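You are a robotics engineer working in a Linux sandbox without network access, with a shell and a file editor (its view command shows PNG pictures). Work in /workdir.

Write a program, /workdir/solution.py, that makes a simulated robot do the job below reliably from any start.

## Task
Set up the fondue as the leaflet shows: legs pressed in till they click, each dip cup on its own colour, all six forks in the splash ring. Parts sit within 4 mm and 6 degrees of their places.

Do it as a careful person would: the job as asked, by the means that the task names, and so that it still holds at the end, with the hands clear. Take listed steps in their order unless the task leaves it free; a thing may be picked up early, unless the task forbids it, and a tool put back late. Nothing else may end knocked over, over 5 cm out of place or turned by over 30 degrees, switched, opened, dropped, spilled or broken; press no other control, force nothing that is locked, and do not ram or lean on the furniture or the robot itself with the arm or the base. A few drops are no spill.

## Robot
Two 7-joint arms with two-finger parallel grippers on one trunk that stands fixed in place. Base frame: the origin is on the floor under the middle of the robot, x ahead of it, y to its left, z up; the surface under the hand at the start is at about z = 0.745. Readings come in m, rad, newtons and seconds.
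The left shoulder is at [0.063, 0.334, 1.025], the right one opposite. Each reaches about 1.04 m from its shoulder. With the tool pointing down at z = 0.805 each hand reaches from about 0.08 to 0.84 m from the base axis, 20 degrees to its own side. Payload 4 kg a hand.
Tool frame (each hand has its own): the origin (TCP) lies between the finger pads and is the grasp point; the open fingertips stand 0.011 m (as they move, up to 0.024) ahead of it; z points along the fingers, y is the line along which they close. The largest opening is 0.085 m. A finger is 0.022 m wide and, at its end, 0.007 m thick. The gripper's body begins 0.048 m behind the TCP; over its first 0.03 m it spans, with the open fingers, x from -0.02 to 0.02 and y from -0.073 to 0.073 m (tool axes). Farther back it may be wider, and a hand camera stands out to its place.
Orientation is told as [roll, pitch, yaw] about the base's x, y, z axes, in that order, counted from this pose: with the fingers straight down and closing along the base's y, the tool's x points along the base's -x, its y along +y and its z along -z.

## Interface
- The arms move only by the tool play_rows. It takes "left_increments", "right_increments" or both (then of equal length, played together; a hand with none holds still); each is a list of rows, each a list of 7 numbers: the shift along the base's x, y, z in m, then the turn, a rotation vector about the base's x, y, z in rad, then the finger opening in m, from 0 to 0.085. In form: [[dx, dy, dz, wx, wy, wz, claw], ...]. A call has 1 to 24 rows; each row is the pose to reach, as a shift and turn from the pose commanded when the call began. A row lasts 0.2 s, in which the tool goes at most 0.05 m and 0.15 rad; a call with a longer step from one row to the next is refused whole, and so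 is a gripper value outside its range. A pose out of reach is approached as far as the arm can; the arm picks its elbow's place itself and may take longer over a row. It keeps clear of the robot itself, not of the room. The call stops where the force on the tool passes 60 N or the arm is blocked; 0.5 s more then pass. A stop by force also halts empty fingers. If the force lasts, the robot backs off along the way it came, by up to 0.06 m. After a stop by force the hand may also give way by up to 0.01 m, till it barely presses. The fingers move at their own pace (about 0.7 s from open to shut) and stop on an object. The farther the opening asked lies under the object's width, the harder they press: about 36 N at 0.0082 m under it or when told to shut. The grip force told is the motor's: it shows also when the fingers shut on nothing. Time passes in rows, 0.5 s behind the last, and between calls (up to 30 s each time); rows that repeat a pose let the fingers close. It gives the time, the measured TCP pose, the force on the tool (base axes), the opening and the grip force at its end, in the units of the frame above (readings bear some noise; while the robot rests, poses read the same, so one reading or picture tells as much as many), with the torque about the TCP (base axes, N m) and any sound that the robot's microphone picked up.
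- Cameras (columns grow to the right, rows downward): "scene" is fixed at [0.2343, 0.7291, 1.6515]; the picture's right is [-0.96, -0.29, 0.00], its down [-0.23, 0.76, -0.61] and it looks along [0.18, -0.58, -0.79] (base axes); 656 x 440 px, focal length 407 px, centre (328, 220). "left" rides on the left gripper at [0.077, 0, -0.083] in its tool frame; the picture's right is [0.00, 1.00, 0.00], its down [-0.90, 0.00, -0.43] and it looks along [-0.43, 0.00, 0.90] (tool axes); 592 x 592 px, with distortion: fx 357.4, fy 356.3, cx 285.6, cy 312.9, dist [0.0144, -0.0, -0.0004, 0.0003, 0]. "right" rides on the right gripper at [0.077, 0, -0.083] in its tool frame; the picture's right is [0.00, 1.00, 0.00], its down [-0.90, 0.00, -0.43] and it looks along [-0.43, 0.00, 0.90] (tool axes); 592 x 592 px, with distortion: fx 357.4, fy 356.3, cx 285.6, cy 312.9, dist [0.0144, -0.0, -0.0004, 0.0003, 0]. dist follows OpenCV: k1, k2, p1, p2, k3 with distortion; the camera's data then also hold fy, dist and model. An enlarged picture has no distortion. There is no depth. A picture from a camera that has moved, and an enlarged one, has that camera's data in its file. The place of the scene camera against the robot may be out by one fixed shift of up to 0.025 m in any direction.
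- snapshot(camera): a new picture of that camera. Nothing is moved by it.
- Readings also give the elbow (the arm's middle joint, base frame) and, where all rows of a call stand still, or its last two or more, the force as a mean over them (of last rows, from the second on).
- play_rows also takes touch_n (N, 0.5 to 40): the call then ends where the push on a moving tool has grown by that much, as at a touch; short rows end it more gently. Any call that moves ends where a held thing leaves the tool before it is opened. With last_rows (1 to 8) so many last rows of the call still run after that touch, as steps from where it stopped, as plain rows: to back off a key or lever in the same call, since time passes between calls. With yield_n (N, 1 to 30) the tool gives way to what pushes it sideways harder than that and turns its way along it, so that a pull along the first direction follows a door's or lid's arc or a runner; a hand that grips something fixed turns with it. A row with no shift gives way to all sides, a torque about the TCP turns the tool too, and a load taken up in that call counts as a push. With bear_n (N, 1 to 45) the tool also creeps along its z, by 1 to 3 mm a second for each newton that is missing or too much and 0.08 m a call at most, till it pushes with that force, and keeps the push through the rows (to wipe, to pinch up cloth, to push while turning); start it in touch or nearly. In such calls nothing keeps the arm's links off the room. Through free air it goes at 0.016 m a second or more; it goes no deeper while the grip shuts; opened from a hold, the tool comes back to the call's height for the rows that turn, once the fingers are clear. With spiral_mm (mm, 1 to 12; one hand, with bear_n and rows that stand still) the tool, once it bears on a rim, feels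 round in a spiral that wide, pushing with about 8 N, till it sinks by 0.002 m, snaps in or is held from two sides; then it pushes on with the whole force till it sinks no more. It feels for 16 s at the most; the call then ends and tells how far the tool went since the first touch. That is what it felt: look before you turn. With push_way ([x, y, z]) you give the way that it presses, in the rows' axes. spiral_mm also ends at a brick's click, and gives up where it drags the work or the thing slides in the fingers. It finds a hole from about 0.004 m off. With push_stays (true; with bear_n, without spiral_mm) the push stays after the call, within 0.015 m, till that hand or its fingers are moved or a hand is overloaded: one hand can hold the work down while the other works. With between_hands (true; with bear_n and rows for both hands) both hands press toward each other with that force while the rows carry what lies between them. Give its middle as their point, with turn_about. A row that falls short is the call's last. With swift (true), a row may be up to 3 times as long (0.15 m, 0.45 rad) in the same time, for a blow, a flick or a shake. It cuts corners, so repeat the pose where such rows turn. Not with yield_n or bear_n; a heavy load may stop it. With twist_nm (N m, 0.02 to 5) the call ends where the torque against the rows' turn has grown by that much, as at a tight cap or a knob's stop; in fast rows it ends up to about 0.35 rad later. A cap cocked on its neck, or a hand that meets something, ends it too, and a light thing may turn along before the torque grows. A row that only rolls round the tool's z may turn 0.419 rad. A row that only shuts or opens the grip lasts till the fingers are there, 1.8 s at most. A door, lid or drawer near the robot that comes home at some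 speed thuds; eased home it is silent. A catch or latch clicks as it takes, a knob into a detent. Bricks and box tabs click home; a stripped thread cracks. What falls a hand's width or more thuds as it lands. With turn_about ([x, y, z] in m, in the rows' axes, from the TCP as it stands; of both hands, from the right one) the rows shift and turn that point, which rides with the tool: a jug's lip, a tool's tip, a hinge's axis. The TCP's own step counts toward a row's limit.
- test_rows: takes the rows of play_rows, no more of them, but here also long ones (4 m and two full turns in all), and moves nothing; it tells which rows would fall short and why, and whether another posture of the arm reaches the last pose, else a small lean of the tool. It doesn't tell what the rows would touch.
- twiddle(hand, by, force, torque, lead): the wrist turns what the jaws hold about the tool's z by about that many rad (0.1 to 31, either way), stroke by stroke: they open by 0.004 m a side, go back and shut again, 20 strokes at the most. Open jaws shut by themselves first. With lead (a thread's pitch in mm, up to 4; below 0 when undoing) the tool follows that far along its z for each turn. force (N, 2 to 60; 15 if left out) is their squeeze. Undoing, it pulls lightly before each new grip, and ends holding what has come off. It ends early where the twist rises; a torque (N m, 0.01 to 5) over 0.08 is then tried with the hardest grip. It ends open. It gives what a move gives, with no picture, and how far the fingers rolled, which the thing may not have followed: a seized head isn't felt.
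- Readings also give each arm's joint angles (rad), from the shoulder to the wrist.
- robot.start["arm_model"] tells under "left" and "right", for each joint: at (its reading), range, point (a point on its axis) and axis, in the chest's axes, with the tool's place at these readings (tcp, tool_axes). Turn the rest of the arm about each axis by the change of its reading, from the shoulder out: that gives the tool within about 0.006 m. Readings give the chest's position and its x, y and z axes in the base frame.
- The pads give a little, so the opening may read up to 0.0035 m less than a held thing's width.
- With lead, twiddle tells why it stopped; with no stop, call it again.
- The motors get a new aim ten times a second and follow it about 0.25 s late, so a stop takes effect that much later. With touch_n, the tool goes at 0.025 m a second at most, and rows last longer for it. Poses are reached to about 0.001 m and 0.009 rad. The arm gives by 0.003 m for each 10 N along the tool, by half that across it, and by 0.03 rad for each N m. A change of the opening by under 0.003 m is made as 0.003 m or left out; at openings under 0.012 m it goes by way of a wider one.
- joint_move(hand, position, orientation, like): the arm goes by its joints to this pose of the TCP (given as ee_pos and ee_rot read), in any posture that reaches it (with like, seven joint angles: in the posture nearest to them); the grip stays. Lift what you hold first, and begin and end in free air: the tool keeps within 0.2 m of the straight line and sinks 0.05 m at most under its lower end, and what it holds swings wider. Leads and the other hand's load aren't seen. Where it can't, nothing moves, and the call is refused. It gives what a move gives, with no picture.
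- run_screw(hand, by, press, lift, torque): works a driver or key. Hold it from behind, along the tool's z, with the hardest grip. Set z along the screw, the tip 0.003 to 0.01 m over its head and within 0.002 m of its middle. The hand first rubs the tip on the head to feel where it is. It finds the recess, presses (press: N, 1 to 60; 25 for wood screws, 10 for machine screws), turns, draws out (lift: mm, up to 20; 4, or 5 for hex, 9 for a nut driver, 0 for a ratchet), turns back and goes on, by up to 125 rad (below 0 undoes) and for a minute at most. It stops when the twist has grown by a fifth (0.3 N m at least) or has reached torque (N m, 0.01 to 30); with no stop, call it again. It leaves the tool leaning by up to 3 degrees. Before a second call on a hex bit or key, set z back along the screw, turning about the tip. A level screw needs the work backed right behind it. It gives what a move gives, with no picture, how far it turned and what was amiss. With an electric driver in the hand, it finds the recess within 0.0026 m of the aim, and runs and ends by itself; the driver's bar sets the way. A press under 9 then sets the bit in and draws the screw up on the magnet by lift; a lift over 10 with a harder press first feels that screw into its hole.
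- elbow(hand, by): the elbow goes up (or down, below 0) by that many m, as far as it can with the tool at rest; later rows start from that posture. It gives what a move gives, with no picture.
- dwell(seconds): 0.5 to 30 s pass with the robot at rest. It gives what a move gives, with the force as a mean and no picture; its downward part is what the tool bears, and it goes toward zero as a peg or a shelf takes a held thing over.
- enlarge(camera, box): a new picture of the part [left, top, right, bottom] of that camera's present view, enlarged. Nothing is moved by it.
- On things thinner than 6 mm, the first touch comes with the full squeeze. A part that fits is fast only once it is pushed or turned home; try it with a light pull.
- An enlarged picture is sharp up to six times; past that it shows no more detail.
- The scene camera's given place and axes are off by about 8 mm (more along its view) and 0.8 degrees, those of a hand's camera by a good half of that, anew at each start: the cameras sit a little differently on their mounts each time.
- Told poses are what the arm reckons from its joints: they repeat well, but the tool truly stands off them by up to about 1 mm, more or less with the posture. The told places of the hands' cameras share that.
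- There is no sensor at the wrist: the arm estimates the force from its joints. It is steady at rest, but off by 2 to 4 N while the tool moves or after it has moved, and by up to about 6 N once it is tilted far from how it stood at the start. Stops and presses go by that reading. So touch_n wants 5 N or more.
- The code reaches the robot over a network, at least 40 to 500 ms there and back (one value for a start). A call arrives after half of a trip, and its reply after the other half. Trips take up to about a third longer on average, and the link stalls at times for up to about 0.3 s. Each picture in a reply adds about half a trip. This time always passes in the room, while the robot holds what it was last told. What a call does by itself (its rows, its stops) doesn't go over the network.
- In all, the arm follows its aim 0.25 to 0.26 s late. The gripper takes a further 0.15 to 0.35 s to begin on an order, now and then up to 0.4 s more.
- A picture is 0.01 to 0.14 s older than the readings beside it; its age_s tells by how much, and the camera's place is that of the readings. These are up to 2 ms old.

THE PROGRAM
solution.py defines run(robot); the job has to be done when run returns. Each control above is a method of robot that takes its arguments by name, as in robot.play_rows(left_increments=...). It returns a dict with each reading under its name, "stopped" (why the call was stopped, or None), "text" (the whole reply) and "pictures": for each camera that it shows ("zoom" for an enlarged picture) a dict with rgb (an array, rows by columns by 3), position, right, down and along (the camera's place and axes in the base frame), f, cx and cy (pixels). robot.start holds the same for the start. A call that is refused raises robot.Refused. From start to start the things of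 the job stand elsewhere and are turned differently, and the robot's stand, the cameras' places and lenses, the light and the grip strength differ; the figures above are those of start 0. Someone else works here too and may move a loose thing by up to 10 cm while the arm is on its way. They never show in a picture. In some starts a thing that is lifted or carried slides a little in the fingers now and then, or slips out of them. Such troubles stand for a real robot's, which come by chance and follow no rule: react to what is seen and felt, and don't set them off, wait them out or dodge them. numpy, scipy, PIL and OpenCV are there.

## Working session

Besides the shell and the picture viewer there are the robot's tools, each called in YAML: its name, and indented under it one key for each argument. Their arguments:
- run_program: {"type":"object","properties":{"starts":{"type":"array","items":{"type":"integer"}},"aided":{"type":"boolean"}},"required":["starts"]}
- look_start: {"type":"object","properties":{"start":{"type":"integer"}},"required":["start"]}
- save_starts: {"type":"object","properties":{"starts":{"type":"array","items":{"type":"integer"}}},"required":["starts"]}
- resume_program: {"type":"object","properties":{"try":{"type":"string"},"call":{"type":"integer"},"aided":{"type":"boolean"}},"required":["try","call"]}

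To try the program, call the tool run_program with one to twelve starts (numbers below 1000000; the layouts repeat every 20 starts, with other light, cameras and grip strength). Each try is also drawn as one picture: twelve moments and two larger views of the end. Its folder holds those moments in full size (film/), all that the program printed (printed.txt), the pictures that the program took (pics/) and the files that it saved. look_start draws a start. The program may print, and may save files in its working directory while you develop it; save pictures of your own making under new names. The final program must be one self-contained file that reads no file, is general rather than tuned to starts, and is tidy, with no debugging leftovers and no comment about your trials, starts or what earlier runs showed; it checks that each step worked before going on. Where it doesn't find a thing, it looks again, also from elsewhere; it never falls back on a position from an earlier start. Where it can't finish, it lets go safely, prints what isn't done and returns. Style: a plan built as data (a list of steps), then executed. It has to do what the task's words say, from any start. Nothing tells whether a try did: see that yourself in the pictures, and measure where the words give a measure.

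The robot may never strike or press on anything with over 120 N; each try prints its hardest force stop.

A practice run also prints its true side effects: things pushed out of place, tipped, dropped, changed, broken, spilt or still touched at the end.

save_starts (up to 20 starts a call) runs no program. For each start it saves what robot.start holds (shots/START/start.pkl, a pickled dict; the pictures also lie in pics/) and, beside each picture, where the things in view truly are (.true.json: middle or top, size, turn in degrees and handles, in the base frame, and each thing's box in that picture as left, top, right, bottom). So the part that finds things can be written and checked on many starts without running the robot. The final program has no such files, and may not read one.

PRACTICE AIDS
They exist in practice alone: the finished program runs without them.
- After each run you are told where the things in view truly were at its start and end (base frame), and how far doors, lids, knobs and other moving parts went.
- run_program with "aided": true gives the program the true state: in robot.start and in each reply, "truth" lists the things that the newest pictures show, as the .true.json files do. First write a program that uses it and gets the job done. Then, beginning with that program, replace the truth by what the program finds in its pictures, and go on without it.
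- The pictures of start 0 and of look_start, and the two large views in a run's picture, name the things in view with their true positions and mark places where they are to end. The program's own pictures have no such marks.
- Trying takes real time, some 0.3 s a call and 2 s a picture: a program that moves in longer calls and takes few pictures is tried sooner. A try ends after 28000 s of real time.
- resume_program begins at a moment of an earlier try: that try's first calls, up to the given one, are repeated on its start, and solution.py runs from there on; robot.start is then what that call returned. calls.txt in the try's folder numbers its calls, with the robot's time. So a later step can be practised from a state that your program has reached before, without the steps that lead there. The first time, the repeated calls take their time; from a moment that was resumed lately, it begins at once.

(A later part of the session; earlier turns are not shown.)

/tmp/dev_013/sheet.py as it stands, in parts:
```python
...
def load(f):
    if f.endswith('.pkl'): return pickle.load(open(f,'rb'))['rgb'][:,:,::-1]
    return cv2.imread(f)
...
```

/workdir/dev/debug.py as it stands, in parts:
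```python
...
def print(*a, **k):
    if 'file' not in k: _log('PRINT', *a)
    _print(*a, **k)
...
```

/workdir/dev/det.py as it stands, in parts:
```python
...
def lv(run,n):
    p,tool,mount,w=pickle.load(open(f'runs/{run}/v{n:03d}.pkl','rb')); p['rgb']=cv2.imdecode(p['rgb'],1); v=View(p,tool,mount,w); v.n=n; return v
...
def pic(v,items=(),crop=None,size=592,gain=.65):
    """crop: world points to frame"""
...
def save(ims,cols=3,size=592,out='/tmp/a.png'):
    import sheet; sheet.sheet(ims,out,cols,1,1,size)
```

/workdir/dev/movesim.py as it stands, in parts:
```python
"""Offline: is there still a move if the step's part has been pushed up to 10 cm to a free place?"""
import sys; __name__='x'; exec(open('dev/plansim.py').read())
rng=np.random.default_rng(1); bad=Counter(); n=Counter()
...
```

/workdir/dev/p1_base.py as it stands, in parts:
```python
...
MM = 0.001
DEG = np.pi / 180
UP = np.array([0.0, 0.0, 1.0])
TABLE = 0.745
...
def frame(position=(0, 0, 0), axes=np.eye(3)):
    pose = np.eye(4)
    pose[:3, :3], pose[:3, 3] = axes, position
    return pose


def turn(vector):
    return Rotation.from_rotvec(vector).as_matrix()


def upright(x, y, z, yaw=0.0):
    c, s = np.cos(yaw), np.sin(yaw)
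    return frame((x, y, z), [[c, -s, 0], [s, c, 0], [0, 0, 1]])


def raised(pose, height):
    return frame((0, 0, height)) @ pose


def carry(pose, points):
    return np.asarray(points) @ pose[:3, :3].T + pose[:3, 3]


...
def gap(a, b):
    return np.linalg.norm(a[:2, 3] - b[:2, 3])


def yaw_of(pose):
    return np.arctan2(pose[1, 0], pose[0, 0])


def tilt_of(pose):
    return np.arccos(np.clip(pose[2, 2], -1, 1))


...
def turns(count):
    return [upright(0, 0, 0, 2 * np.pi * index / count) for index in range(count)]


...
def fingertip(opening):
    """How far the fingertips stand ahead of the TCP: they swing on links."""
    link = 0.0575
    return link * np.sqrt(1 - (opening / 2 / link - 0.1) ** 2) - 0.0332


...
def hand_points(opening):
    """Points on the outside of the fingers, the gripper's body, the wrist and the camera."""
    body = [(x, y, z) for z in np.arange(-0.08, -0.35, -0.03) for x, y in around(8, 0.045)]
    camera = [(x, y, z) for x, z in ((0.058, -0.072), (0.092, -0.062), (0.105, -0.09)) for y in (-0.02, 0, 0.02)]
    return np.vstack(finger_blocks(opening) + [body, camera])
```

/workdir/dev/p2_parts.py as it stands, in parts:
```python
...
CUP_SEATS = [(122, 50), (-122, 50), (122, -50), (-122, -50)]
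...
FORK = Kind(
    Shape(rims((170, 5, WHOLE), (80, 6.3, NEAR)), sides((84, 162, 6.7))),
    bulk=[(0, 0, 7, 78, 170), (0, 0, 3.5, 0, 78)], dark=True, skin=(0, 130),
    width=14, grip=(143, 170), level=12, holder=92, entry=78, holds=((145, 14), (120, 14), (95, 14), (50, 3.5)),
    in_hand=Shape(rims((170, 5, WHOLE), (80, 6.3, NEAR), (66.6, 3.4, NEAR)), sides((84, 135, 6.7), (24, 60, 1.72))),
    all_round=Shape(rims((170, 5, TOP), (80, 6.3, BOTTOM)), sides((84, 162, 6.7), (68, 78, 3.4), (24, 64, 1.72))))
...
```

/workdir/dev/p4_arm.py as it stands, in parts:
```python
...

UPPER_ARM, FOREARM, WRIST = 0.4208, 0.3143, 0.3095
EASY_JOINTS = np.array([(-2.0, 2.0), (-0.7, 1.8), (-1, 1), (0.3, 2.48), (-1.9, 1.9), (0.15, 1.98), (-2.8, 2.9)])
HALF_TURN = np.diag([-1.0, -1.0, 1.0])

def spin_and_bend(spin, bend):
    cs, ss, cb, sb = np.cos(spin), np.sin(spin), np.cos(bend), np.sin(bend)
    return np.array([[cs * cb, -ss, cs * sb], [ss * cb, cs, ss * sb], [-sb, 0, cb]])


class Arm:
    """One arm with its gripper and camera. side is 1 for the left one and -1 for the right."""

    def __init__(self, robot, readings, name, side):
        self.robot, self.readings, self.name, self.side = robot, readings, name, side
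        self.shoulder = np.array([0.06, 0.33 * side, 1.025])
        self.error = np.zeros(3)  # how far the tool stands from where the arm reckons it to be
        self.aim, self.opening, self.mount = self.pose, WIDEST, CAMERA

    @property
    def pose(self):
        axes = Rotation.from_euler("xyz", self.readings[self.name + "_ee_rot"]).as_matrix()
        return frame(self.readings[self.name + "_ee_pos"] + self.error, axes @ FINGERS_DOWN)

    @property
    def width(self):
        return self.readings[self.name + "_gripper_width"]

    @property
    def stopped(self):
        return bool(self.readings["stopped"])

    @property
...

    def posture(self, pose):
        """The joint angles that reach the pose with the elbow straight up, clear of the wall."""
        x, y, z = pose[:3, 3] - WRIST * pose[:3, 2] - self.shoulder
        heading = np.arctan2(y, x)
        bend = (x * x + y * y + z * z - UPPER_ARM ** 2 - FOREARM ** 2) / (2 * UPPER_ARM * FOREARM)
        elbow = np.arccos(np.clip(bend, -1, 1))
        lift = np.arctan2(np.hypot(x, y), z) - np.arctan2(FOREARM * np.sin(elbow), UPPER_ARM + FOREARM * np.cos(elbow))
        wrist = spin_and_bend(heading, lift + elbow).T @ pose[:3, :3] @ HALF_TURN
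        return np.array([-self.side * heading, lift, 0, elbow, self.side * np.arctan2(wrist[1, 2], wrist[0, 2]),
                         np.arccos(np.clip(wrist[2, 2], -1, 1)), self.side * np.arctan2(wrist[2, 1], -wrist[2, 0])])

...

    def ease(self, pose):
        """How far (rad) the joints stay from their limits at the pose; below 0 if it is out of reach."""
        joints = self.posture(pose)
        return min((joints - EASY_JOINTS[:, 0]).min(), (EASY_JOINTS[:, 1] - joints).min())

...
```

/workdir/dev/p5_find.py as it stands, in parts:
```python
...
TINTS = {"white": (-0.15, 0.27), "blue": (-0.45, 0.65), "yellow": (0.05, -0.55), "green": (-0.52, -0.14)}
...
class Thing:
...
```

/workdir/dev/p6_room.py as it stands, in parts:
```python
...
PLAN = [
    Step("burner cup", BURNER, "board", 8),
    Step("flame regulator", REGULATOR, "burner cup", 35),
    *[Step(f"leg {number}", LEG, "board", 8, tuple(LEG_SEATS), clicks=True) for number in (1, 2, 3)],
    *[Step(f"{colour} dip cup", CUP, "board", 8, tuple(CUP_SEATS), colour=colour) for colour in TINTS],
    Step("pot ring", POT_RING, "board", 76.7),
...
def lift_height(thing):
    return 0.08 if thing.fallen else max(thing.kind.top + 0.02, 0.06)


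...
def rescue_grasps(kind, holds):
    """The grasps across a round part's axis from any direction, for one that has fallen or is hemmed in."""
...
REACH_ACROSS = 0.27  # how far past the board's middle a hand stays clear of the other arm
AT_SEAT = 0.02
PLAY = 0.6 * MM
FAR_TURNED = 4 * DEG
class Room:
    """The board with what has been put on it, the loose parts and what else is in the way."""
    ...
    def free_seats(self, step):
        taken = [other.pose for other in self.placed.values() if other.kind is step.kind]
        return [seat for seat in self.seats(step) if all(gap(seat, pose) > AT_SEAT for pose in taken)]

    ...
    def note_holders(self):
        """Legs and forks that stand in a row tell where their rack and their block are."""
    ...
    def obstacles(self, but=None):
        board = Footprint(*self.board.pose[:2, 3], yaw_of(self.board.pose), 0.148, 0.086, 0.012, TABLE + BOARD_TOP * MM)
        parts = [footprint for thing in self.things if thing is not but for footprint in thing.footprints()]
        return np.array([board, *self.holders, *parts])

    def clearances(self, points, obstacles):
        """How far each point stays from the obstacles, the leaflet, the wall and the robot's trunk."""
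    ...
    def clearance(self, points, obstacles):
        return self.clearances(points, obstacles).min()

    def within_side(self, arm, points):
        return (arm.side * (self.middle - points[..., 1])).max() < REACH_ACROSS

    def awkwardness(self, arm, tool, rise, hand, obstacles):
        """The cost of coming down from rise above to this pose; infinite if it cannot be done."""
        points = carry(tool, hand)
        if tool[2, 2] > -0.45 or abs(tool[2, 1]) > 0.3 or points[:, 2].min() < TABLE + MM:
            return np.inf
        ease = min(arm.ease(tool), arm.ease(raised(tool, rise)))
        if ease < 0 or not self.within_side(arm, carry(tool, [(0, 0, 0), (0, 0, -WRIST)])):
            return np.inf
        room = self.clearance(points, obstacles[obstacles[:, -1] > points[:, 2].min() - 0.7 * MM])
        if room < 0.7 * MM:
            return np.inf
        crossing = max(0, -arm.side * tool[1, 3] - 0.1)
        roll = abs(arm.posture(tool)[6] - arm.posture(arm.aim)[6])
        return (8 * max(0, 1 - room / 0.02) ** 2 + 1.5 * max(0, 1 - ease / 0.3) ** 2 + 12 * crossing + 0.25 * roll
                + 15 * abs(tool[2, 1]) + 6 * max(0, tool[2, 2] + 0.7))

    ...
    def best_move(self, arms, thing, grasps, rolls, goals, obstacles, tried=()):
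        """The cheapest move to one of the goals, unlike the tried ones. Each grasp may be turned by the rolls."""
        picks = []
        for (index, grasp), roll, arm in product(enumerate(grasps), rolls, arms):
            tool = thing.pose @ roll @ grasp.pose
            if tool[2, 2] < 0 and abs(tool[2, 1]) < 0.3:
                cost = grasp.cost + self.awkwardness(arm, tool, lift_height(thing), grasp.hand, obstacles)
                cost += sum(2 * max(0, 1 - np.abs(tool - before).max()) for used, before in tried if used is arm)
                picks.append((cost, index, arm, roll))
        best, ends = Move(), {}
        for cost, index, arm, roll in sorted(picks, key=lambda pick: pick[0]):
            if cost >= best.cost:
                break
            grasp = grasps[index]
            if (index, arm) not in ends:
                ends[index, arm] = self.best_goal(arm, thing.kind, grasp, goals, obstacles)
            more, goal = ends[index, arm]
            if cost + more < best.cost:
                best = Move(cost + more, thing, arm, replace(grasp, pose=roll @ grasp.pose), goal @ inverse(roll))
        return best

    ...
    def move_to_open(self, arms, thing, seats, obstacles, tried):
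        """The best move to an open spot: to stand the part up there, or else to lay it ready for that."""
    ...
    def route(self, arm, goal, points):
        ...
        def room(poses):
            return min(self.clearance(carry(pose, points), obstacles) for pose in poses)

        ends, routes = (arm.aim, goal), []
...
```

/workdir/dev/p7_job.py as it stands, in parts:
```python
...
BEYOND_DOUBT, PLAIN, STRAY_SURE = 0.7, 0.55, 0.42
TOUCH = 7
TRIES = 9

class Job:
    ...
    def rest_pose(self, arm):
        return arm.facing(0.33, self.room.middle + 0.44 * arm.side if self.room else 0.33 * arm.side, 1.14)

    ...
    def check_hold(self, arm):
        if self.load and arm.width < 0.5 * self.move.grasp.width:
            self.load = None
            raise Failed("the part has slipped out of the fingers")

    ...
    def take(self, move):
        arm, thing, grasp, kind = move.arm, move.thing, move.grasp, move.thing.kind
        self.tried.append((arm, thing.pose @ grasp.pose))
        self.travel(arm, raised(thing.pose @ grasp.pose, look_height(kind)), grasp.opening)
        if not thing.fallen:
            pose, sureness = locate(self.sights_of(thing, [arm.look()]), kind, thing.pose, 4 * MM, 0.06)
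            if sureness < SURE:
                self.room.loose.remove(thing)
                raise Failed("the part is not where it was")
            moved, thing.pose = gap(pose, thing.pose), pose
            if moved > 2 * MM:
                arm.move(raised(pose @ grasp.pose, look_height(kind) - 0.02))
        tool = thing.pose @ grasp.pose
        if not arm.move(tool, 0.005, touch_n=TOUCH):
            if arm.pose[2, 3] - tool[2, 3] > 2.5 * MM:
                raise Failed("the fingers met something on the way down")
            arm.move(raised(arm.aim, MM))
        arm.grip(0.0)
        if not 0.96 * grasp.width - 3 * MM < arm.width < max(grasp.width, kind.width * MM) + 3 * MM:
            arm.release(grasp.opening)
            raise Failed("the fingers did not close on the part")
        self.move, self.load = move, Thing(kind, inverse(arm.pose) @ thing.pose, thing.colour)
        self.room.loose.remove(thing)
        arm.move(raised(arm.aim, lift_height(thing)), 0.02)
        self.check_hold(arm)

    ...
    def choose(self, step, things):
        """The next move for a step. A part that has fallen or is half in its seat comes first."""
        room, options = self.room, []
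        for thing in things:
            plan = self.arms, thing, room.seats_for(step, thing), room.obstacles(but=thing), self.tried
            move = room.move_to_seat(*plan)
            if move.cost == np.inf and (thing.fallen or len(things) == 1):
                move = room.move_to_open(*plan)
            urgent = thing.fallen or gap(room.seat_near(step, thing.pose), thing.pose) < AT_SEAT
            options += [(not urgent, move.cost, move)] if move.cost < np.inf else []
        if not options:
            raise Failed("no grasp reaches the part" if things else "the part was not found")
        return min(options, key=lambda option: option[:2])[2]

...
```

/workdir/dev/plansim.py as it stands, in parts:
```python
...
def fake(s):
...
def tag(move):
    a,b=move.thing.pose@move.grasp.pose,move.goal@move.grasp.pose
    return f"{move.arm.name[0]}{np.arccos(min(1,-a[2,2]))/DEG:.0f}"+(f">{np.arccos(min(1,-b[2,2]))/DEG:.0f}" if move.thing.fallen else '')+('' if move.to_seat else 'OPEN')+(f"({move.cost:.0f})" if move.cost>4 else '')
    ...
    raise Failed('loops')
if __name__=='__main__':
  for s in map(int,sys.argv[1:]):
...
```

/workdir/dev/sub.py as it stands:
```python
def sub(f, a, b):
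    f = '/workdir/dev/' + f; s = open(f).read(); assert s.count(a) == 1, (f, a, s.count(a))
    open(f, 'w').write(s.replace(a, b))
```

```bash
cd /workdir && for s in 3 4 7 12 13 16; do echo == $s; grep -E 'STEP fork' runs/022_start$s/log.txt | grep -vE 'tilt (0\.[0-9]|[1-3]\.[0-9]) (left|right)' | cut -c1-190 | head -8; done; cat dev/lc.sh
```

```text
== 3
 944.6 c483 STEP fork 5 0.1s [717.  -91.1 753.2] yaw -55.4 tilt 90.6 right cost 4.8 lean 46->45 w 14 seat [447.4  31.1 843.5] yaw 123.3 tilt 0.0
1043.4 c516 STEP fork 5 0.1s [718.  -90.7 752.2] yaw -54.9 tilt 90.3 right cost 6.7 lean 45->45 w 14 seat [447.3  31.2 843.5] yaw 123.3 tilt 0.0
1142.8 c550 STEP fork 5 0.1s [717.9 -90.6 752.6] yaw -55.0 tilt 90.5 right cost 8.8 lean 45->45 w 14 seat [447.4  31.2 843.5] yaw 123.3 tilt 0.0
1242.1 c583 STEP fork 5 0.1s [718.1 -90.6 753.4] yaw -55.0 tilt 90.6 right cost 10.7 lean 46->45 w 14 seat [447.2  31.2 843.5] yaw 123.3 tilt 0.0
1343.1 c617 STEP fork 5 0.1s [717.9 -90.7 753.1] yaw -55.0 tilt 90.7 right cost 12.9 lean 46->45 w 14 seat [447.2  31.3 843.5] yaw 123.3 tilt 0.0
1442.2 c651 STEP fork 5 0.1s [717.9 -90.5 752.1] yaw -55.0 tilt 90.3 right cost 14.7 lean 45->45 w 14 seat [447.2  31.1 843.5] yaw 123.3 tilt 0.0
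1542.3 c685 STEP fork 5 0.1s [717.7 -90.7 752.8] yaw -55.0 tilt 90.6 right cost 16.8 lean 46->45 w 14 seat [447.4  31.2 843.5] yaw 123.4 tilt 0.0
1642.9 c719 STEP fork 5 0.1s [717.6 -90.6 753.6] yaw -55.1 tilt 90.9 right cost 18.9 lean 46->45 w 14 seat [447.1  31.1 843.5] yaw 123.3 tilt 0.0
== 4
 557.5 c283 STEP fork 1 0.4s [ 550.  -201.4  784.1] yaw 44.6 tilt 30.2 right cost 0.7 lean 15->45 w 14 seat [457.8 145.4 843.5] yaw 78.7 tilt 0.0
 745.2 c342 STEP fork 1 0.1s [568.3 403.1 750.8] yaw 70.2 tilt 89.6 left cost 3.6 lean 30->60 w 14 seat [463.9  53.4 843.5] yaw 33.7 tilt 0.0
 778.9 c358 STEP fork 2 0.1s [567.  364.6 779.4] yaw -90.9 tilt 99.9 left cost 2.9 lean 40->60 w 14 seat [422.6  73.8 843.5] yaw 33.8 tilt 0.0
 987.2 c423 STEP fork 2 0.1s [567.  355.6 765.9] yaw -94.1 tilt 94.9 left cost 3.6 lean 50->45 w 14 seat [422.5  73.9 843.5] yaw -71.3 tilt 0.0
1286.3 c527 STEP fork 2 0.1s [555.6 355.9 767.6] yaw -98.1 tilt 95.8 left cost 4.6 lean 36->60 w 14 seat [422.1  72.8 843.5] yaw 34.1 tilt 0.0
1499.5 c596 STEP fork 3 0.0s [502.2 355.4 751.4] yaw 84.0 tilt 89.9 left cost 3.1 lean 45->45 w 14 seat [501.7  78.8 843.5] yaw -100.9 tilt 0.0
1687.1 c655 STEP fork 3 4.1s [475.1 360.  751.9] yaw -97.1 tilt 90.2 left cost 3.1 lean 45->45 w 14 seat [501.5  78.7 843.5] yaw -100.8 tilt 0.0
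1732.0 c676 STEP fork 4 4.2s [558.6 385.2 839.2] yaw -126.2 tilt 121.3 left cost 5.1 lean 31->0 w 4 OPEN [480.5 414.4 751.3] yaw 90.0 tilt 90.0
== 7
 645.6 c323 STEP fork 2 1.6s [ 529.1 -494.   844.6] yaw -88.3 tilt 90.3 right cost 4.4 lean 0->0 w 4 OPEN [ 697.7 -553.9  751.3] yaw 90.0 tilt 90.0
 714.2 c350 STEP fork 2 0.2s [ 698.7 -566.1  751.9] yaw 89.8 tilt 90.0 right cost 2.7 lean 45->45 w 14 seat [444.2 -33.5 843.5] yaw 71.5 tilt 0.0
 838.4 c403 STEP fork 3 0.3s [ 516.3 -358.5  783.6] yaw 141.5 tilt 30.3 right cost 0.9 lean 30->0 w 14 seat [523.6 -37.  843.5] yaw -33.2 tilt 0.0
== 12
 743.4 c376 STEP fork 2 0.8s [ 638.5 -114.3  751.3] yaw -148.8 tilt 90.1 right cost 7.3 lean 0->0 w 14 OPEN [ 389.2 -133.3  751.3] yaw -45.0 tilt 90.0
 808.2 c402 STEP fork 2 0.2s [ 389.3 -132.5  752. ] yaw 134.8 tilt 90.2 right cost 3.3 lean 45->45 w 14 seat [598.5  82.8 843.5] yaw 105.4 tilt 0.0
 922.1 c460 STEP fork 3 0.1s [ 661.8 -111.7  751.1] yaw -167.9 tilt 89.7 left cost 6.3 lean 45->45 w 14 seat [519.   82.1 843.5] yaw -44.5 tilt 0.0
1254.8 c598 STEP fork 5 5.6s [ 712.5 -114.3  752.6] yaw -87.9 tilt 90.7 right cost 6.3 lean 1->0 w 4 OPEN [ 564.5 -308.7  751.3] yaw 135.0 tilt 90.0
1321.5 c624 STEP fork 5 5.1s [ 566.  -308.4  752.1] yaw -45.0 tilt 90.2 right cost 4.9 lean 45->45 w 14 seat [599.4  37.5 843.5] yaw 14.8 tilt 0.0
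== 13
 886.1 c471 STEP fork 4 0.3s [ 559.9 -305.6  785. ] yaw -132.9 tilt 30.4 right cost 6.5 lean 45->15 w 14 seat [369.4 -80.5 843.5] yaw -55.5 tilt 0.0
1378.4 c662 STEP fork 5 0.1s [ 119.3 -211.1  751.7] yaw -16.1 tilt 89.7 right cost 3.8 lean 30->60 w 14 seat [448.2 -73.6 843.5] yaw 108.6 tilt 0.0
1491.7 c714 STEP fork 6 0.6s [ 630.5 -404.6  752.5] yaw -97.1 tilt 90.3 right cost 6.9 lean 0->0 w 14 OPEN [ 353.3 -571.4  751.3] yaw 90.0 tilt 90.0
1558.7 c747 STEP fork 6 0.0s [ 630.6 -404.7  752.2] yaw -97.0 tilt 90.1 right cost 7.2 lean 30->60 w 14 seat [409.9 -99.6 843.5] yaw 93.7 tilt 0.0
== 16
 672.9 c360 STEP fork 1 1.5s [527.  -58.2 751.3] yaw 11.1 tilt 90.1 left cost 3.8 lean 0->0 w 14 OPEN [401.6 618.4 751.3] yaw -45.0 tilt 90.0
 742.1 c386 STEP fork 1 0.3s [402.5 619.3 752.1] yaw 134.4 tilt 90.1 left cost 2.5 lean 45->45 w 14 seat [410.   84.2 843.5] yaw -75.0 tilt 0.0
1403.6 c664 STEP fork 5 3.2s [371.1 -37.5 750.6] yaw -74.2 tilt 89.6 right cost 10.8 lean 0->0 w 4 OPEN [ 669.3 -373.2  751.3] yaw 90.0 tilt 90.0
1465.7 c690 STEP fork 5 2.1s [ 672.4 -373.5  751.9] yaw -89.6 tilt 90.3 right cost 5.2 lean 45->45 w 14 seat [369.9 107.1 843.5] yaw 44.7 tilt 0.0
#!/bin/bash
# lc.sh run_start regexp n [skip]: log with call lines, shortened
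awk -v pat="$2" '$0 ~ pat {f=1} f' runs/$1/log.txt | head -$3 | tail -n +$((${4:-0}+1)) | sed -E 's/; the commanded pose[^"]*"//; s/q3.*q7 [-0-9.]*//; s/\((left|right) hand\): the force on the tool changed by as much as was asked//; s/ +/ /g; s/play_ //' | cut -c1-${5:-150}
```

```bash
cd /workdir && grep -nE 'lies 4' runs/022_start4/log.txt | head -2 | cut -c1-200; dev/lc.sh 022_start4 '557.5 c283 STEP' 22 0 170; cat dev/det.py | head -40
```

```text
313: 557.5 c283    lies 4 views 81 1.5s [ 595.1 -157.4  891.9] -> [ 594.3 -157.6  891.3] yaw 45 tilt 30.2 sure 0.73 [81, 82, 83, 84]
359: 649.2 c318    lies 4 views 93 1.4s [608.8 524.7 771.5] -> [610.4 519.7 751.7] yaw 70 tilt 89.6 sure 0.66 [93, 94, 95, 96]
 557.5 c283 STEP fork 1 0.4s [ 550. -201.4 784.1] yaw 44.6 tilt 30.2 right cost 0.7 lean 15->45 w 14 seat [457.8 145.4 843.5] yaw 78.7 tilt 0.0
 557.5 c284 . r [ 599.7 -197. 1021.7] F [1.2, 1.7, -0.2] w 28.5 
 561.5 c285 . joint r [ 599.3 -152.4 991.6] F [1.2, -0.1, 1.7] w 28.5 
 564.9 c286 . r {'touch_n': 7} [ 598.8 -152.7 924.1] F [2.0, 1.9, 0.3] w 28.5 
 568.5 c287 . r [ 598.9 -152.7 924.4] F [1.6, 2.0, 0.3] w 13.7 
 570.0 c288 . r [ 598.5 -152.4 1004.2] F [1.0, 1.4, -6.2] w 13.3 
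 571.5 c289 . r [ 598.8 -152.2 1126.7] F [1.5, 0.7, -4.2] w 13.3 
 573.1 c290 . joint r [ 455.4 135.2 1140.4] F [-0.6, 1.2, -2.6] w 13.3 
 575.8 c291 . r [ 454.5 137. 1123.9] F [-0.7, 1.9, 21.7] w 13.3 
 576.8 c292 . r [ 456.5 133.3 1081.2] F [0.0, 0.5, 0.9] w 0.0 ['heard: thud', 'stopped in row 1 (right hand): the held thing left the tool; the commanded pose is now the 
 578.1 c292 PRINT fork 1: the part has slipped out of the fingers
 578.1 c293 . r [ 456.4 133.6 1081.1] F [0.1, 0.8, 1.5] w 85.1 
 580.0 c294 . joint r [ 435.2 67. 1080.4] F [1.1, 1.0, 0.3] w 85.1 
 592.1 c296 . joint r [ 587.8 27.5 1059.5] F [1.5, 0.5, 0.0] w 85.1 
 595.0 c298 . joint r [ 666. -156. 1069.6] F [2.2, 0.8, 0.1] w 85.1 
 597.2 c300 . joint r [ 475.2 -182.9 1100.3] F [0.8, 0.4, -0.7] w 85.1 
 601.0 c302 . joint r [ 329.5 -341.1 1139.8] F [1.3, 0.6, 0.3] w 85.1 
 604.6 c303 . joint l [ 435.5 131.3 1079.6] F [-0.3, -1.1, 2.7] w 85.1 
 608.1 c305 . joint l [ 645.5 131.5 1060.1] F [0.5, 0.2, 2.1] w 85.1 
 611.6 c307 . joint l [ 675.2 352.2 1070. ] F [0.7, -0.6, 0.2] w 85.1 
 613.9 c309 . joint l [ 475.2 382.1 1100.3] F [0.7, -0.2, 1.0] w 85.1 
 617.5 c310 review FORK False sure 0.04 off [0. 0. 0.] tilt 0.4 
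import pickle,time,json,sys,glob; sys.path.insert(0,'dev')
for f in('p1_base','p2_parts','p3_see','p4_arm','p5_find','p5b_stray','p6_room'): exec(open(f'dev/{f}.py').read())
np.set_printoptions(suppress=True,precision=2,linewidth=200)
def truth(s):
    T={}
    for f in glob.glob(f'shots/{s%20}/pics/*.true.json'):
        for t in json.load(open(f))['things']: T[t['name'],tuple(t['centre'])]=t
    return list(T.values())
def views_of(f):
    d=pickle.load(open(f,'rb'))
    return [View(p,t,d[a]['mount'],.085) for a in d for p,t in d[a]['views']],d['left']['board']
KN={'burner':BURNER,'reg':REGULATOR,'leg':LEG,'cup':CUP,'ring':POT_RING,'pot':POT,'splash':SPLASH_RING,'fork':FORK}
def near(T,p):
    t=min(T,key=lambda t:np.hypot(*(np.array(t['centre'][:2])-p[:2,3]))); return t['name'][:12],round(1e3*np.hypot(*(np.array(t['centre'][:2])-p[:2,3]))),t['yaw']
def lv(run,n):
    p,tool,mount,w=pickle.load(open(f'runs/{run}/v{n:03d}.pkl','rb')); p['rgb']=cv2.imdecode(p['rgb'],1); v=View(p,tool,mount,w); v.n=n; return v
def first(run): return [lv(run,n) for n in (*range(8,14),*range(20,26))]
def up(x,y,z,yaw=0): return upright(x*MM,y*MM,z*MM,yaw*DEG)
def pic(v,items=(),crop=None,size=592,gain=.65):
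    """crop: world points to frame"""
    im=np.clip(255*(np.clip(v.image,0,255)/255)**gain,0,255); im[v.clear<1]*=(1,.88,1.); im=np.ascontiguousarray(im.astype(np.uint8)[:,:,::-1])
    lo,k=np.zeros(2),size/v.size[0]
    if crop is not None:
        U=v.project(crop); s=np.ptp(U,axis=0).max()+30; lo=(U.max(0)+U.min(0))/2-s/2; k=size/s
    im=cv2.warpAffine(im,np.array([[k,0,-k*lo[0]],[0,k,-k*lo[1]]]),(size,size),flags=cv2.INTER_CUBIC)
    for i,(s,p) in enumerate(items):
        U=v.project(s.outline(carry(inverse(p),v.camera[:3,3]))[0][0],p)
        for u in (U[v.shows(U)]-lo)*k: cv2.circle(im,tuple((u*16).astype(int)),14,[(0,255,0),(255,0,255),(255,255,0)][i%3],-1,cv2.LINE_AA,4)
    return im
def save(ims,cols=3,size=592,out='/tmp/a.png'):
    import sheet; sheet.sheet(ims,out,cols,1,1,size)
```

```bash
cd /workdir && cat > /tmp/v.py <<'E'
exec(open('dev/det.py').read())
ims=[]
for n in (81,82,83,84):
    v=lv('022_start4',n)
    pts=MM*np.array([[x,y,z] for x in (530,600) for y in (-220,-150) for z in (745,850)])
    ims.append(pic(v,crop=pts,size=480))
save(ims,4,480)
E
python3 /tmp/v.py
```

```text
(no output)
```

View /tmp/a.png

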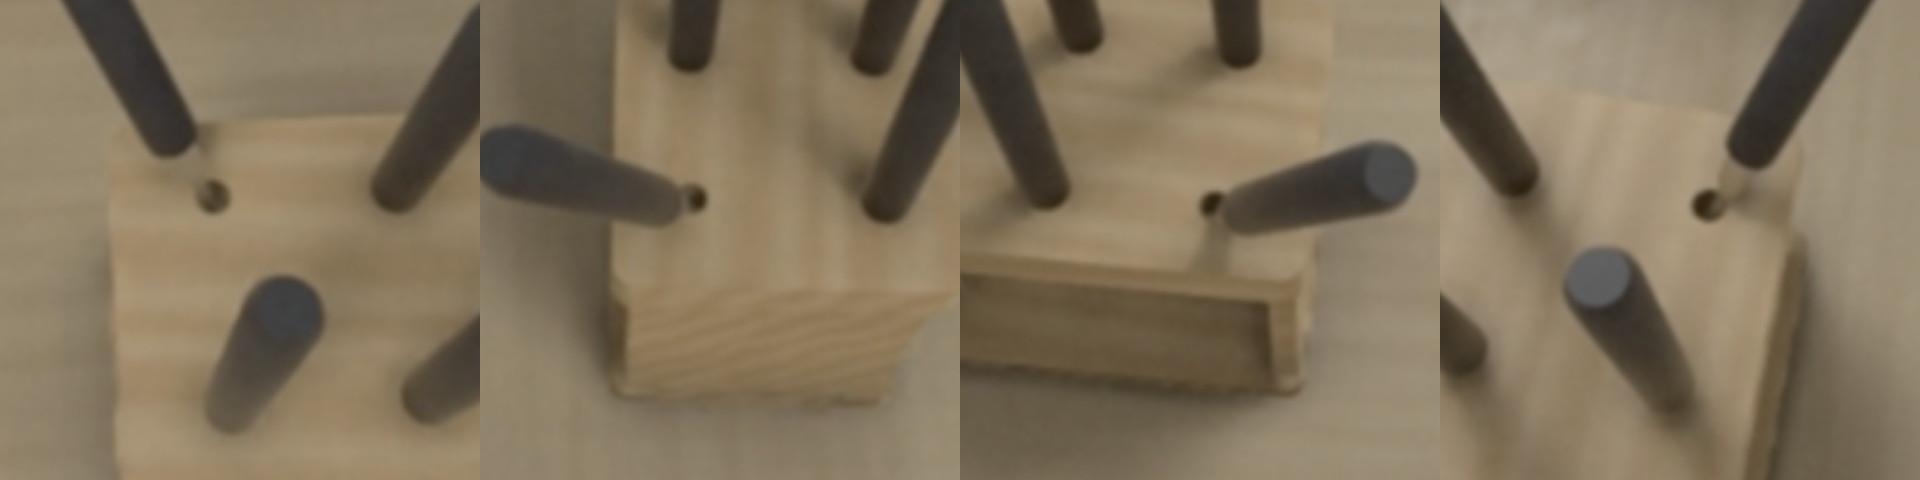

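```bash
cd /workdir && cp -r dev keep/dev_022 && cat > /tmp/e.py <<'E'
import sys; sys.path.insert(0,'dev')
from sub import sub
sub('p1_base.py','''    """Points on the outside of the fingers, the gripper's body, the wrist and the camera."""
''','''    """Points on and between the fingers, and on the gripper's body, the wrist and the camera."""
    between = [(x, 0, fingertip(opening) - back) for x in (-0.011, 0.011) for back in (0, 0.02, 0.04)]
''')
sub('p1_base.py','[body, camera])','[between, body, camera])')
sub('p4_arm.py','''UPPER_ARM, FOREARM, WRIST = 0.4208, 0.3143, 0.3095
''','''UPPER_ARM, FOREARM, WRIST = 0.4208, 0.3143, 0.3095
ARM_RADIUS = 0.05
''')
sub('p4_arm.py','''    def posture(self, pose):
''','''    @property
    def felt_slip(self):
        return "left the tool" in self.readings["text"]

    def posture(self, pose):
''')
sub('p4_arm.py','''    def ease(self, pose):
''','''    def forearm(self, pose):
        """Points along the forearm, from the wrist to the elbow, with the tool at the pose."""
        spin, lift = self.posture(pose)[:2]
        elbow = self.shoulder + UPPER_ARM * spin_and_bend(-self.side * spin, lift)[:, 2]
        return np.linspace(pose[:3, 3] - WRIST * pose[:3, 2], elbow, 12)

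    def ease(self, pose):
''')
sub('p6_room.py','''    def within_side(self, arm, points):
''','''    def room_for(self, arm, tool, points, obstacles):
        """How far the points, which ride with the tool, and the low end of the forearm stay from everything."""
        room = self.clearance(carry(tool, points), obstacles)
        if tool[2, 3] - WRIST * tool[2, 2] > ABOVE_ALL:
            return room
        forearm = arm.forearm(tool)
        return self.clearances(forearm[forearm[:, 2] <= ABOVE_ALL], obstacles).min(initial=room + ARM_RADIUS) - ARM_RADIUS

    def way_out(self, thing):
        """The poses that a part passes before it is lifted: one that leans in a hole is stood up in it."""
        if thing.kind.holder and thing.fallen and tilt_of(thing.pose) < 45 * DEG:
            axis = carry(thing.pose, np.arange(0, thing.kind.top, MM)[:, None] * UP)
            sunk = axis[self.clearances(axis, self.obstacles(but=thing)) < -4 * MM]
            if len(sunk):
                return [thing.pose, upright(*sunk[-1, :2], thing.pose[2, 3], yaw_of(thing.pose))]
        return [thing.pose]

    def within_side(self, arm, points):
''')
sub('p6_room.py','''        points = carry(tool, hand)
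        if tool[2, 2] > -0.45 or abs(tool[2, 1]) > 0.3 or points[:, 2].min() < TABLE + MM:
''','''        level = carry(tool, hand)[:, 2].min()
        if tool[2, 2] > -0.45 or abs(tool[2, 1]) > 0.3 or level < TABLE + MM:
''')
sub('p6_room.py','''        room = self.clearance(points, obstacles[obstacles[:, -1] > points[:, 2].min() - 0.7 * MM])
''','''        room = self.room_for(arm, tool, hand, obstacles[obstacles[:, -1] > level - 0.7 * MM])
''')
sub('p6_room.py','''        picks = []
        for (index, grasp), roll, arm in product(enumerate(grasps), rolls, arms):
            tool = thing.pose @ roll @ grasp.pose
            if tool[2, 2] < 0 and abs(tool[2, 1]) < 0.3:
                cost = grasp.cost + self.awkwardness(arm, tool, lift_height(thing), grasp.hand, obstacles)
                cost += sum(2 * max(0, 1 - np.abs(tool - before).max()) for used, before in tried if used is arm)
                picks.append((cost, index, arm, roll))
''','''        picks, way_out = [], self.way_out(thing)
        for (index, grasp), roll, arm in product(enumerate(grasps), rolls, arms):
            tool = thing.pose @ roll @ grasp.pose
            if tool[2, 2] < 0 and abs(tool[2, 1]) < 0.3:
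                cost = sum(self.awkwardness(arm, pose @ roll @ grasp.pose, lift_height(thing), grasp.hand, obstacles)
                           for pose in way_out)
                cost += sum(2 * max(0, 1 - np.abs(tool - before).max()) for used, before in tried if used is arm)
                picks.append((grasp.cost + cost, index, arm, roll))
''')
sub('p6_room.py','''            return min(self.clearance(carry(pose, points), obstacles) for pose in poses)
''','''            return min(self.room_for(arm, pose, points, obstacles) for pose in poses)
''')
sub('p6_room.py','''AT_SEAT = 0.02
''','''ABOVE_ALL = TABLE + 0.36
AT_SEAT = 0.02
''')
sub('p7_job.py','''        if self.load and arm.width < 0.5 * self.move.grasp.width:
''','''        if self.load and (arm.felt_slip or arm.width < 0.5 * self.move.grasp.width):
''')
sub('p7_job.py','''        self.room.loose.remove(thing)
        arm.move(raised(arm.aim, lift_height(thing)), 0.02)
''','''        self.room.loose.remove(thing)
        for pose in self.room.way_out(thing)[1:]:
            arm.move(pose @ inverse(self.load.pose), 0.005)
        arm.move(raised(arm.aim, lift_height(thing)), 0.02)
''')
sub('p7_job.py','''            if move.cost == np.inf and (thing.fallen or len(things) == 1):
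                move = room.move_to_open(*plan)
''','''            if (thing.fallen and move.cost > AWKWARD) or (len(things) == 1 and move.cost == np.inf):
                move = min(move, room.move_to_open(*plan), key=lambda move: move.cost)
''')
sub('p7_job.py','''TOUCH = 7
''','''AWKWARD = 8
TOUCH = 7
''')
E
python3 /tmp/e.py && dev/build.sh && cat dev/p[1-9]*.py | awk 'length>120'
for s in 4 7 13; do grep -E 'STOCK' runs/022_start$s/log.txt | head -1 | grep -oE 'FOR\([^)]*\)' | tr '\n' ' '; echo; done; grep -E 'cal |leaflet' runs/022_start3/log.txt | cut -c1-120; grep -E 'let go' runs/022_start3/log.txt | tail -4;  dev/lc.sh 022_start3 '944.6 c483 STEP' 9 0 200
```

```text
        return self.clearances(forearm[forearm[:, 2] <= ABOVE_ALL], obstacles).min(initial=room + ARM_RADIUS) - ARM_RADIUS
FOR(515,-270 s0.82) FOR(565,-273 s0.81) FOR(519,-180 s0.79) FOR(569,-183 s0.76) FOR(517,-225 s0.70) FOR(567,-228 s0.68) 
FOR(545,-338 s0.82) FOR(495,-341 s0.78) FOR(548,-382 s0.76) FOR(552,-427 s0.75) FOR(502,-431 s0.75) FOR(499,-386 s0.71) 
FOR(542,-280 s0.84) FOR(492,-370 s0.77) FOR(492,-280 s0.76) FOR(542,-370 s0.76) FOR(492,-325 s0.70) FOR(542,-325 s0.70) 
  32.3 c18 cal [444.   77.6 745. ] yaw -86.8 tilt 0.0 [array([-0.6, -2.4,  7.2]), array([-2.8,  5.3, -0.1])] 1.00 1.00 1
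  58.3 c31 cal [444.6  77.2 745. ] yaw -86.8 tilt 0.0 [array([ 1.1,  0.2, -1.9]), array([ 9.3, -1.6, -7.5])] 0.99 1.00 1
  58.3 c31 leaflet [725.   97.7 745. ] yaw -1.7 tilt 0.0 0.94 1.1s
 690.8 c356    let go at [403.2  97.5 845. ] yaw 78.2 tilt 0.1 level 100.0
 767.8 c398    let go at [482.4 103.3 844.2] yaw 78.1 tilt 0.2 level 99.2
 844.4 c439    let go at [406.6  53.4 843.4] yaw -41.9 tilt 0.3 level 98.4
1755.8 c762    let go at [447.2  30.7 843.3] yaw 18.2 tilt 0.3 level 98.3
 944.6 c483 STEP fork 5 0.1s [717. -91.1 753.2] yaw -55.4 tilt 90.6 right cost 4.8 lean 46->45 w 14 seat [447.4 31.1 843.5] yaw 123.3 tilt 0.0
 944.6 c484 . joint l [ 330.4 516. 1139.7] F [-1.7, 0.8, -1.4] w 85.2 
 960.3 c485 . r [ 330.9 -363.7 1139.4] F [-1.3, -1.1, -0.1] w 28.1 
 962.1 c486 . joint r [624.3 44.4 920.6] F [0.0, -0.3, 1.6] w 28.1 
 976.2 c487 . r [623.9 44.7 838.9] F [-1.1, -1.2, 1.2] w 28.1 
 977.5 c488 . r {'touch_n': 7} [631.2 53.1 795.1] F [0.3, -1.5, 0.0] w 28.1 ['the right forearm leant on something, up to 44 N', 'stopped in row 14 (right hand): the arm was blocked (forearm on someth
 981.5 c488 PRINT fork 5: the fingers met something on the way down
 981.5 c489 . r [ 588.7 24.9 1081.8] F [-2.6, -1.5, 1.3] w 28.1 ['the right forearm leant on something, up to 5 N']
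 984.1 c490 . r [ 589. 24.5 1080.9] F [-0.3, -0.6, -1.3] w 84.8 
```

```bash
cd /workdir && cat > /tmp/e.py <<'E'
import sys; sys.path.insert(0,'dev')
from sub import sub
sub('p6_room.py','''        room = self.clearance(carry(tool, points), obstacles)
        if tool[2, 3] - WRIST * tool[2, 2] > ABOVE_ALL:
            return room
        forearm = arm.forearm(tool)
        return self.clearances(forearm[forearm[:, 2] <= ABOVE_ALL], obstacles).min(initial=room + ARM_RADIUS) - ARM_RADIUS
''','''        forearm = arm.forearm(tool)
        rooms = self.clearances(forearm[forearm[:, 2] < ABOVE_ALL], obstacles) - ARM_RADIUS
        return rooms.min(initial=self.clearance(carry(tool, points), obstacles))
''')
E
python3 /tmp/e.py; cat > /tmp/t.py <<'E'
import sys
exec(open('dev/plansim.py').read().replace("if __name__=='__main__':","if 0:"))
def up(x,y,z,yaw=0): return upright(x*MM,y*MM,z*MM,yaw*DEG)
def lean(x,y,z,yaw,tilt): return up(x,y,z,yaw)@frame(axes=turn((0,tilt*DEG,0)))
def built(board,leaf):
    room=Room(board); room.leaflet=leaf; room.seat_colours=dict(zip(CUP_SEATS,TINTS))
    for step in PLAN[:-6]: room.placed[step.name]=Thing(step.kind,room.free_seats(step)[0],step.colour)
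    return room
job=fake(3); room=job.room=built(up(444,77.6,745,-86.8),up(725,97.7,745,-1.7))
for a in job.arms: a.aim=job.rest_pose(a)
for i,(x,y) in enumerate([(403.2,97.5),(482.4,103.3),(406.6,53.4),(441,123.5)]): room.placed[f'fork {i+1}']=Thing(FORK,up(x,y,843.5))
t=Thing(FORK,lean(717,-91.1,753.2,-55.4,90.6)); room.loose=[t]
arm=job.arms[1]
tool=t.pose@frame(axes=np.eye(3))
for g in rescue_grasps(FORK,FORK.holds[:1]):
    for roll in turns(24):
        tool=t.pose@roll@g.pose
        if g.cost==0 and abs(tool[2,1])<.1 and abs(np.arccos(-tool[2,2])/DEG-45.5)<2:
            for z in (0,795.1e-3-tool[2,3]):
                p=raised(tool,z); print(p[:3,3]*1e3,p[:3,2],p[:3,0],'hand %.0f all %.0f'%(1e3*room.clearance(carry(p,g.hand),room.obstacles(t)),1e3*room.room_for(arm,p,g.hand,room.obstacles(t))),'ease %.2f'%arm.ease(p))
t0=time.time(); m=job.choose(PLAN[-2],[t]); print(tag(m),m.cost,m.goal[:3,3],time.time()-t0)
for s,b,f,st in((4,up(460,99.6,745,-86.2),lean(550,-201.4,784.1,44.6,30.2),[(515,-270),(565,-273),(519,-180),(569,-183),(517,-225),(567,-228)]),
             (7,up(482,-58.6,745,-93.6),lean(516.3,-358.5,783.6,141.5,30.3),[(545,-338),(495,-341),(548,-382),(552,-427),(502,-431),(499,-386)]),
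             (13,up(407.5,-54.6,745,-85.2),lean(559.9,-305.6,785,-132.9,30.4),[(542,-280),(492,-370),(492,-280),(542,-370),(492,-325),(542,-325)])):
    job=fake(s); room=job.room=built(b,upright(b[0,3]+.28,b[1,3]+.02,TABLE))
    for a in job.arms: a.aim=job.rest_pose(a)
    room.loose=[Thing(FORK,up(x,y,757)) for x,y in st]; room.note_holders(); t=Thing(FORK,f); w=room.way_out(t)
    room.loose=[x for x in room.loose if gap(x.pose,w[-1])>.01]+[t]
    t0=time.time(); m=job.choose(PLAN[-6],room.loose); print(s,w[-1][:3,3]*1e3,m.thing is t,tag(m),m.cost,time.time()-t0)
E
python3 /tmp/t.py
```

```text
[ 805.53 -219.44  762.38] [-0.41  0.59 -0.7 ] [-0.4   0.58  0.71] hand 58 all 51 ease -0.30
[ 805.53 -219.44  795.1 ] [-0.41  0.59 -0.7 ] [-0.4   0.58  0.71] hand 58 all 51 ease -0.30
[ 793.26 -201.64  762.6 ] [ 0.4  -0.58 -0.71] [-0.41  0.59 -0.7 ] hand -18 all -18 ease 0.46
[ 793.26 -201.64  795.1 ] [ 0.4  -0.58 -0.71] [-0.41  0.59 -0.7 ] hand -10 all -10 ease 0.47
[ 793.26 -201.64  762.6 ] [ 0.4  -0.58 -0.71] [ 0.41 -0.59  0.7 ] hand -8 all -8 ease 0.46
[ 793.26 -201.64  795.1 ] [ 0.4  -0.58 -0.71] [ 0.41 -0.59  0.7 ] hand -8 all -8 ease 0.47
[ 805.53 -219.44  762.38] [-0.41  0.59 -0.7 ] [ 0.4  -0.58 -0.71] hand 58 all 51 ease -0.30
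[ 805.53 -219.44  795.1 ] [-0.41  0.59 -0.7 ] [ 0.4  -0.58 -0.71] hand 58 all 51 ease -0.30Traceback (most recent call last):
  File "/tmp/t.py", line 21, in <module>
    t0=time.time(); m=job.choose(PLAN[-2],[t]); print(tag(m),m.cost,m.goal[:3,3],time.time()-t0)
                      ~~~~~~~~~~^^^^^^^^^^^^^^
  File "<string>", line 382, in choose
Failed: no grasp reaches the part
```

```bash
cd /workdir && sed -i 's/753.2,-55.4,90.6/753.2,124.6,90.6/' /tmp/t.py && python3 /tmp/t.py
```

```text
[628.47  37.24 762.38] [ 0.41 -0.59 -0.7 ] [ 0.4  -0.58  0.71] hand 16 all -41 ease 0.26
[628.47  37.24 795.1 ] [ 0.41 -0.59 -0.7 ] [ 0.4  -0.58  0.71] hand 18 all -22 ease 0.27
[640.74  19.44 762.6 ] [-0.4   0.58 -0.71] [ 0.41 -0.59 -0.7 ] hand -10 all -10 ease 0.03
[640.74  19.44 795.1 ] [-0.4   0.58 -0.71] [ 0.41 -0.59 -0.7 ] hand 7 all 7 ease 0.05
[640.74  19.44 762.6 ] [-0.4   0.58 -0.71] [-0.41  0.59  0.7 ] hand 16 all 16 ease 0.03
[640.74  19.44 795.1 ] [-0.4   0.58 -0.71] [-0.41  0.59  0.7 ] hand 33 all 33 ease 0.05
[628.47  37.24 762.38] [ 0.41 -0.59 -0.7 ] [-0.4   0.58 -0.71] hand -5 all -41 ease 0.26
[628.47  37.24 795.1 ] [ 0.41 -0.59 -0.7 ] [-0.4   0.58 -0.71] hand 10 all -22 ease 0.27
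r1>0OPEN(5) 4.679483364268854 [ 0.4  -0.11  0.75] 0.6868185997009277
4 [ 570.77 -180.91  784.1 ] True r0>30 3.1576880363861837 0.7046737670898438
7 [ 492.61 -339.66  783.6 ] True r30>0 0.9939833799259006 0.7369649410247803
13 [ 539.92 -327.1   785.  ] True r15>15(10) 9.937842114454432 16.325743675231934
```

```bash
cd /workdir && sed -i 's/self.obstacles(but=thing)) < -4 \* MM\]/self.obstacles(but=thing)) < -MOUTH_DEPTH]/; s/^AT_SEAT = 0.02$/AT_SEAT = 0.02\nMOUTH_DEPTH = 8.5 * MM/' dev/p6_room.py && python3 /tmp/t.py | tail -3 && nproc && (python3 dev/plansim.py $(seq 0 9) > /tmp/p0 2>&1 & python3 dev/plansim.py $(seq 10 19) > /tmp/p1 2>&1; wait; cat /tmp/p0 /tmp/p1 | cut -c1-260)
```

```text
4 [ 568.27 -183.39  784.1 ] True r0>30 3.610901027236826 0.6999020576477051
7 [ 495.77 -342.17  783.6 ] True r30>0 1.5542073254267057 0.7519035339355469
13 [ 542.68 -324.13  785.  ] True r15>15(10) 9.938375204790644 16.41481375694275
2
0 3s bu:l10 fl:l0 le:l0 le:l0 le:l0 wh:r0 bl:l0 ye:l0 gr:l0 po:l0 po:l0 sp:l0 fo:r0 fo:r0 fo:r0 fo:r0 fo:r0 fo:r0
1 4s bu:l20 fl:l0 le:l0 le:l0 le:l0 wh:l0 bl:l0 ye:l0 gr:l0 po:l0 po:l0 sp:l0 fo:r10 fo:r10 fo:r10 fo:r0 fo:r0 fo:r0
2 4s bu:l0 fl:l0 le:l0 le:l0 le:l0 wh:r0 bl:l0 ye:l0 gr:l0 po:l0 po:l0 sp:l0 fo:r10 fo:r10 fo:r10 fo:r0 fo:r10 fo:r0
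3 4s bu:l10 fl:l0 le:l0 le:l0 le:l0 wh:r0 bl:l0 ye:r0 gr:l0 po:l0 po:r0 sp:l0 fo:r10 fo:r0 fo:r10 fo:r0 fo:r0 fo:r0
4 4s bu:l0 fl:l0 le:l0 le:l0 le:l0 wh:r0 bl:l10 ye:l0 gr:l0 po:l0 po:r0 sp:l0 fo:r10 fo:r0 fo:r10 fo:r0 fo:r10 fo:r0
5 3s bu:l10 fl:l0 le:l0 le:l0 le:l0 wh:r10 bl:l0 ye:l0 gr:l0 po:l0 po:l0 sp:l0 fo:l10 fo:l20 fo:r0 fo:r20 fo:r10 fo:r10
6 4s bu:l0 fl:l10 le:l0 le:l0 le:l0 wh:r0 bl:l0 ye:l0 gr:l10 po:l0 po:l0 sp:l0 fo:l10 fo:l10 fo:r10 fo:r0 fo:r0 fo:r0
7 4s bu:l0 fl:l0 le:l0 le:l0 le:l0 wh:r0 bl:r0 ye:l20 gr:r0 po:l0 po:r0 sp:l0 fo:r0 fo:r0 fo:r0 fo:r0 fo:r0 fo:r0
8 4s bu:l10 fl:l0 le:l0 le:l0 le:l0 wh:r0 bl:l0 ye:l0 gr:l0 po:l0 po:r0 sp:l0 fo:r0 fo:r0 fo:r0 fo:r0 fo:r0 fo:r0
9 4s bu:l10 fl:l30(5) le:l0 le:l0 le:l0 wh:r0 bl:r0 ye:l0 gr:r0 po:l0 po:r0 sp:l0 fo:r0 fo:r0 fo:r0 fo:r0 fo:r0 fo:r0
10 3s bu:l0 fl:l0 le:l0 le:l0 le:l10 wh:r0 bl:r0 ye:r10 gr:r0 po:l0 po:r0 sp:l0 fo:r10 fo:r10 fo:r10 fo:r0 fo:r10 fo:r0
11 3s bu:l0 fl:l0 le:l0 le:l0 le:l0 wh:r0 bl:l0 ye:l0 gr:l0 po:l0 po:r0 sp:l0 fo:r10 fo:r0 fo:r10 fo:r0 fo:r0 fo:r0
12 4s bu:l0 fl:l0 le:l0 le:l0 le:l10 wh:r10 bl:l0 ye:r10 gr:l10 po:l0 po:r0 sp:l20 fo:r20 fo:r10 fo:r20 fo:r20 fo:r20 fo:r10
13 4s bu:l10 fl:l0 le:l0 le:l0 le:l0 wh:r0 bl:l20 ye:r0 gr:r0 po:l0 po:r0 sp:l0 fo:r0 fo:r0 fo:r0 fo:r0 fo:r0 fo:r0
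14 4s bu:l10 fl:l0 le:l0 le:l0 le:l0 wh:r0 bl:l10 ye:l0 gr:l0 po:l0 po:l0 sp:l0 fo:r10 fo:r0 fo:r10 fo:r0 fo:r0 fo:r0
15 3s bu:l10 fl:l0 le:l0 le:l0 le:l0 wh:l0 bl:l0 ye:l0 gr:l0 po:l0 po:r0 sp:l0 fo:r10 fo:r10 fo:r10 fo:r10 fo:r10 fo:r10
16 4s bu:l10 fl:l20 le:l0 le:l0 le:l0 wh:r10 bl:l0 ye:l0 gr:l0 po:l0 po:r0 sp:l0 fo:l10 fo:l10 fo:r10 fo:r0 fo:r10 fo:r0
17 4s bu:l10 fl:l0 le:l0 le:l0 le:l0 wh:l0 bl:l10 ye:l0 gr:r0 po:l0 po:r0 sp:l0 fo:r0 fo:r0 fo:r10 fo:r0 fo:r0 fo:r0
18 4s bu:l10 fl:l0 le:l0 le:l0 le:l0 wh:r0 bl:r0 ye:l0 gr:l0 po:l0 po:r0 sp:l0 fo:r0 fo:r0 fo:r0 fo:r0 fo:r0 fo:r0
19 4s bu:l10 fl:l0 le:l0 le:l0 le:l0 wh:r0 bl:l0 ye:l0 gr:l0 po:l0 po:l0 sp:l0 fo:r10 fo:r0 fo:r10 fo:r0 fo:r10 fo:r0
```

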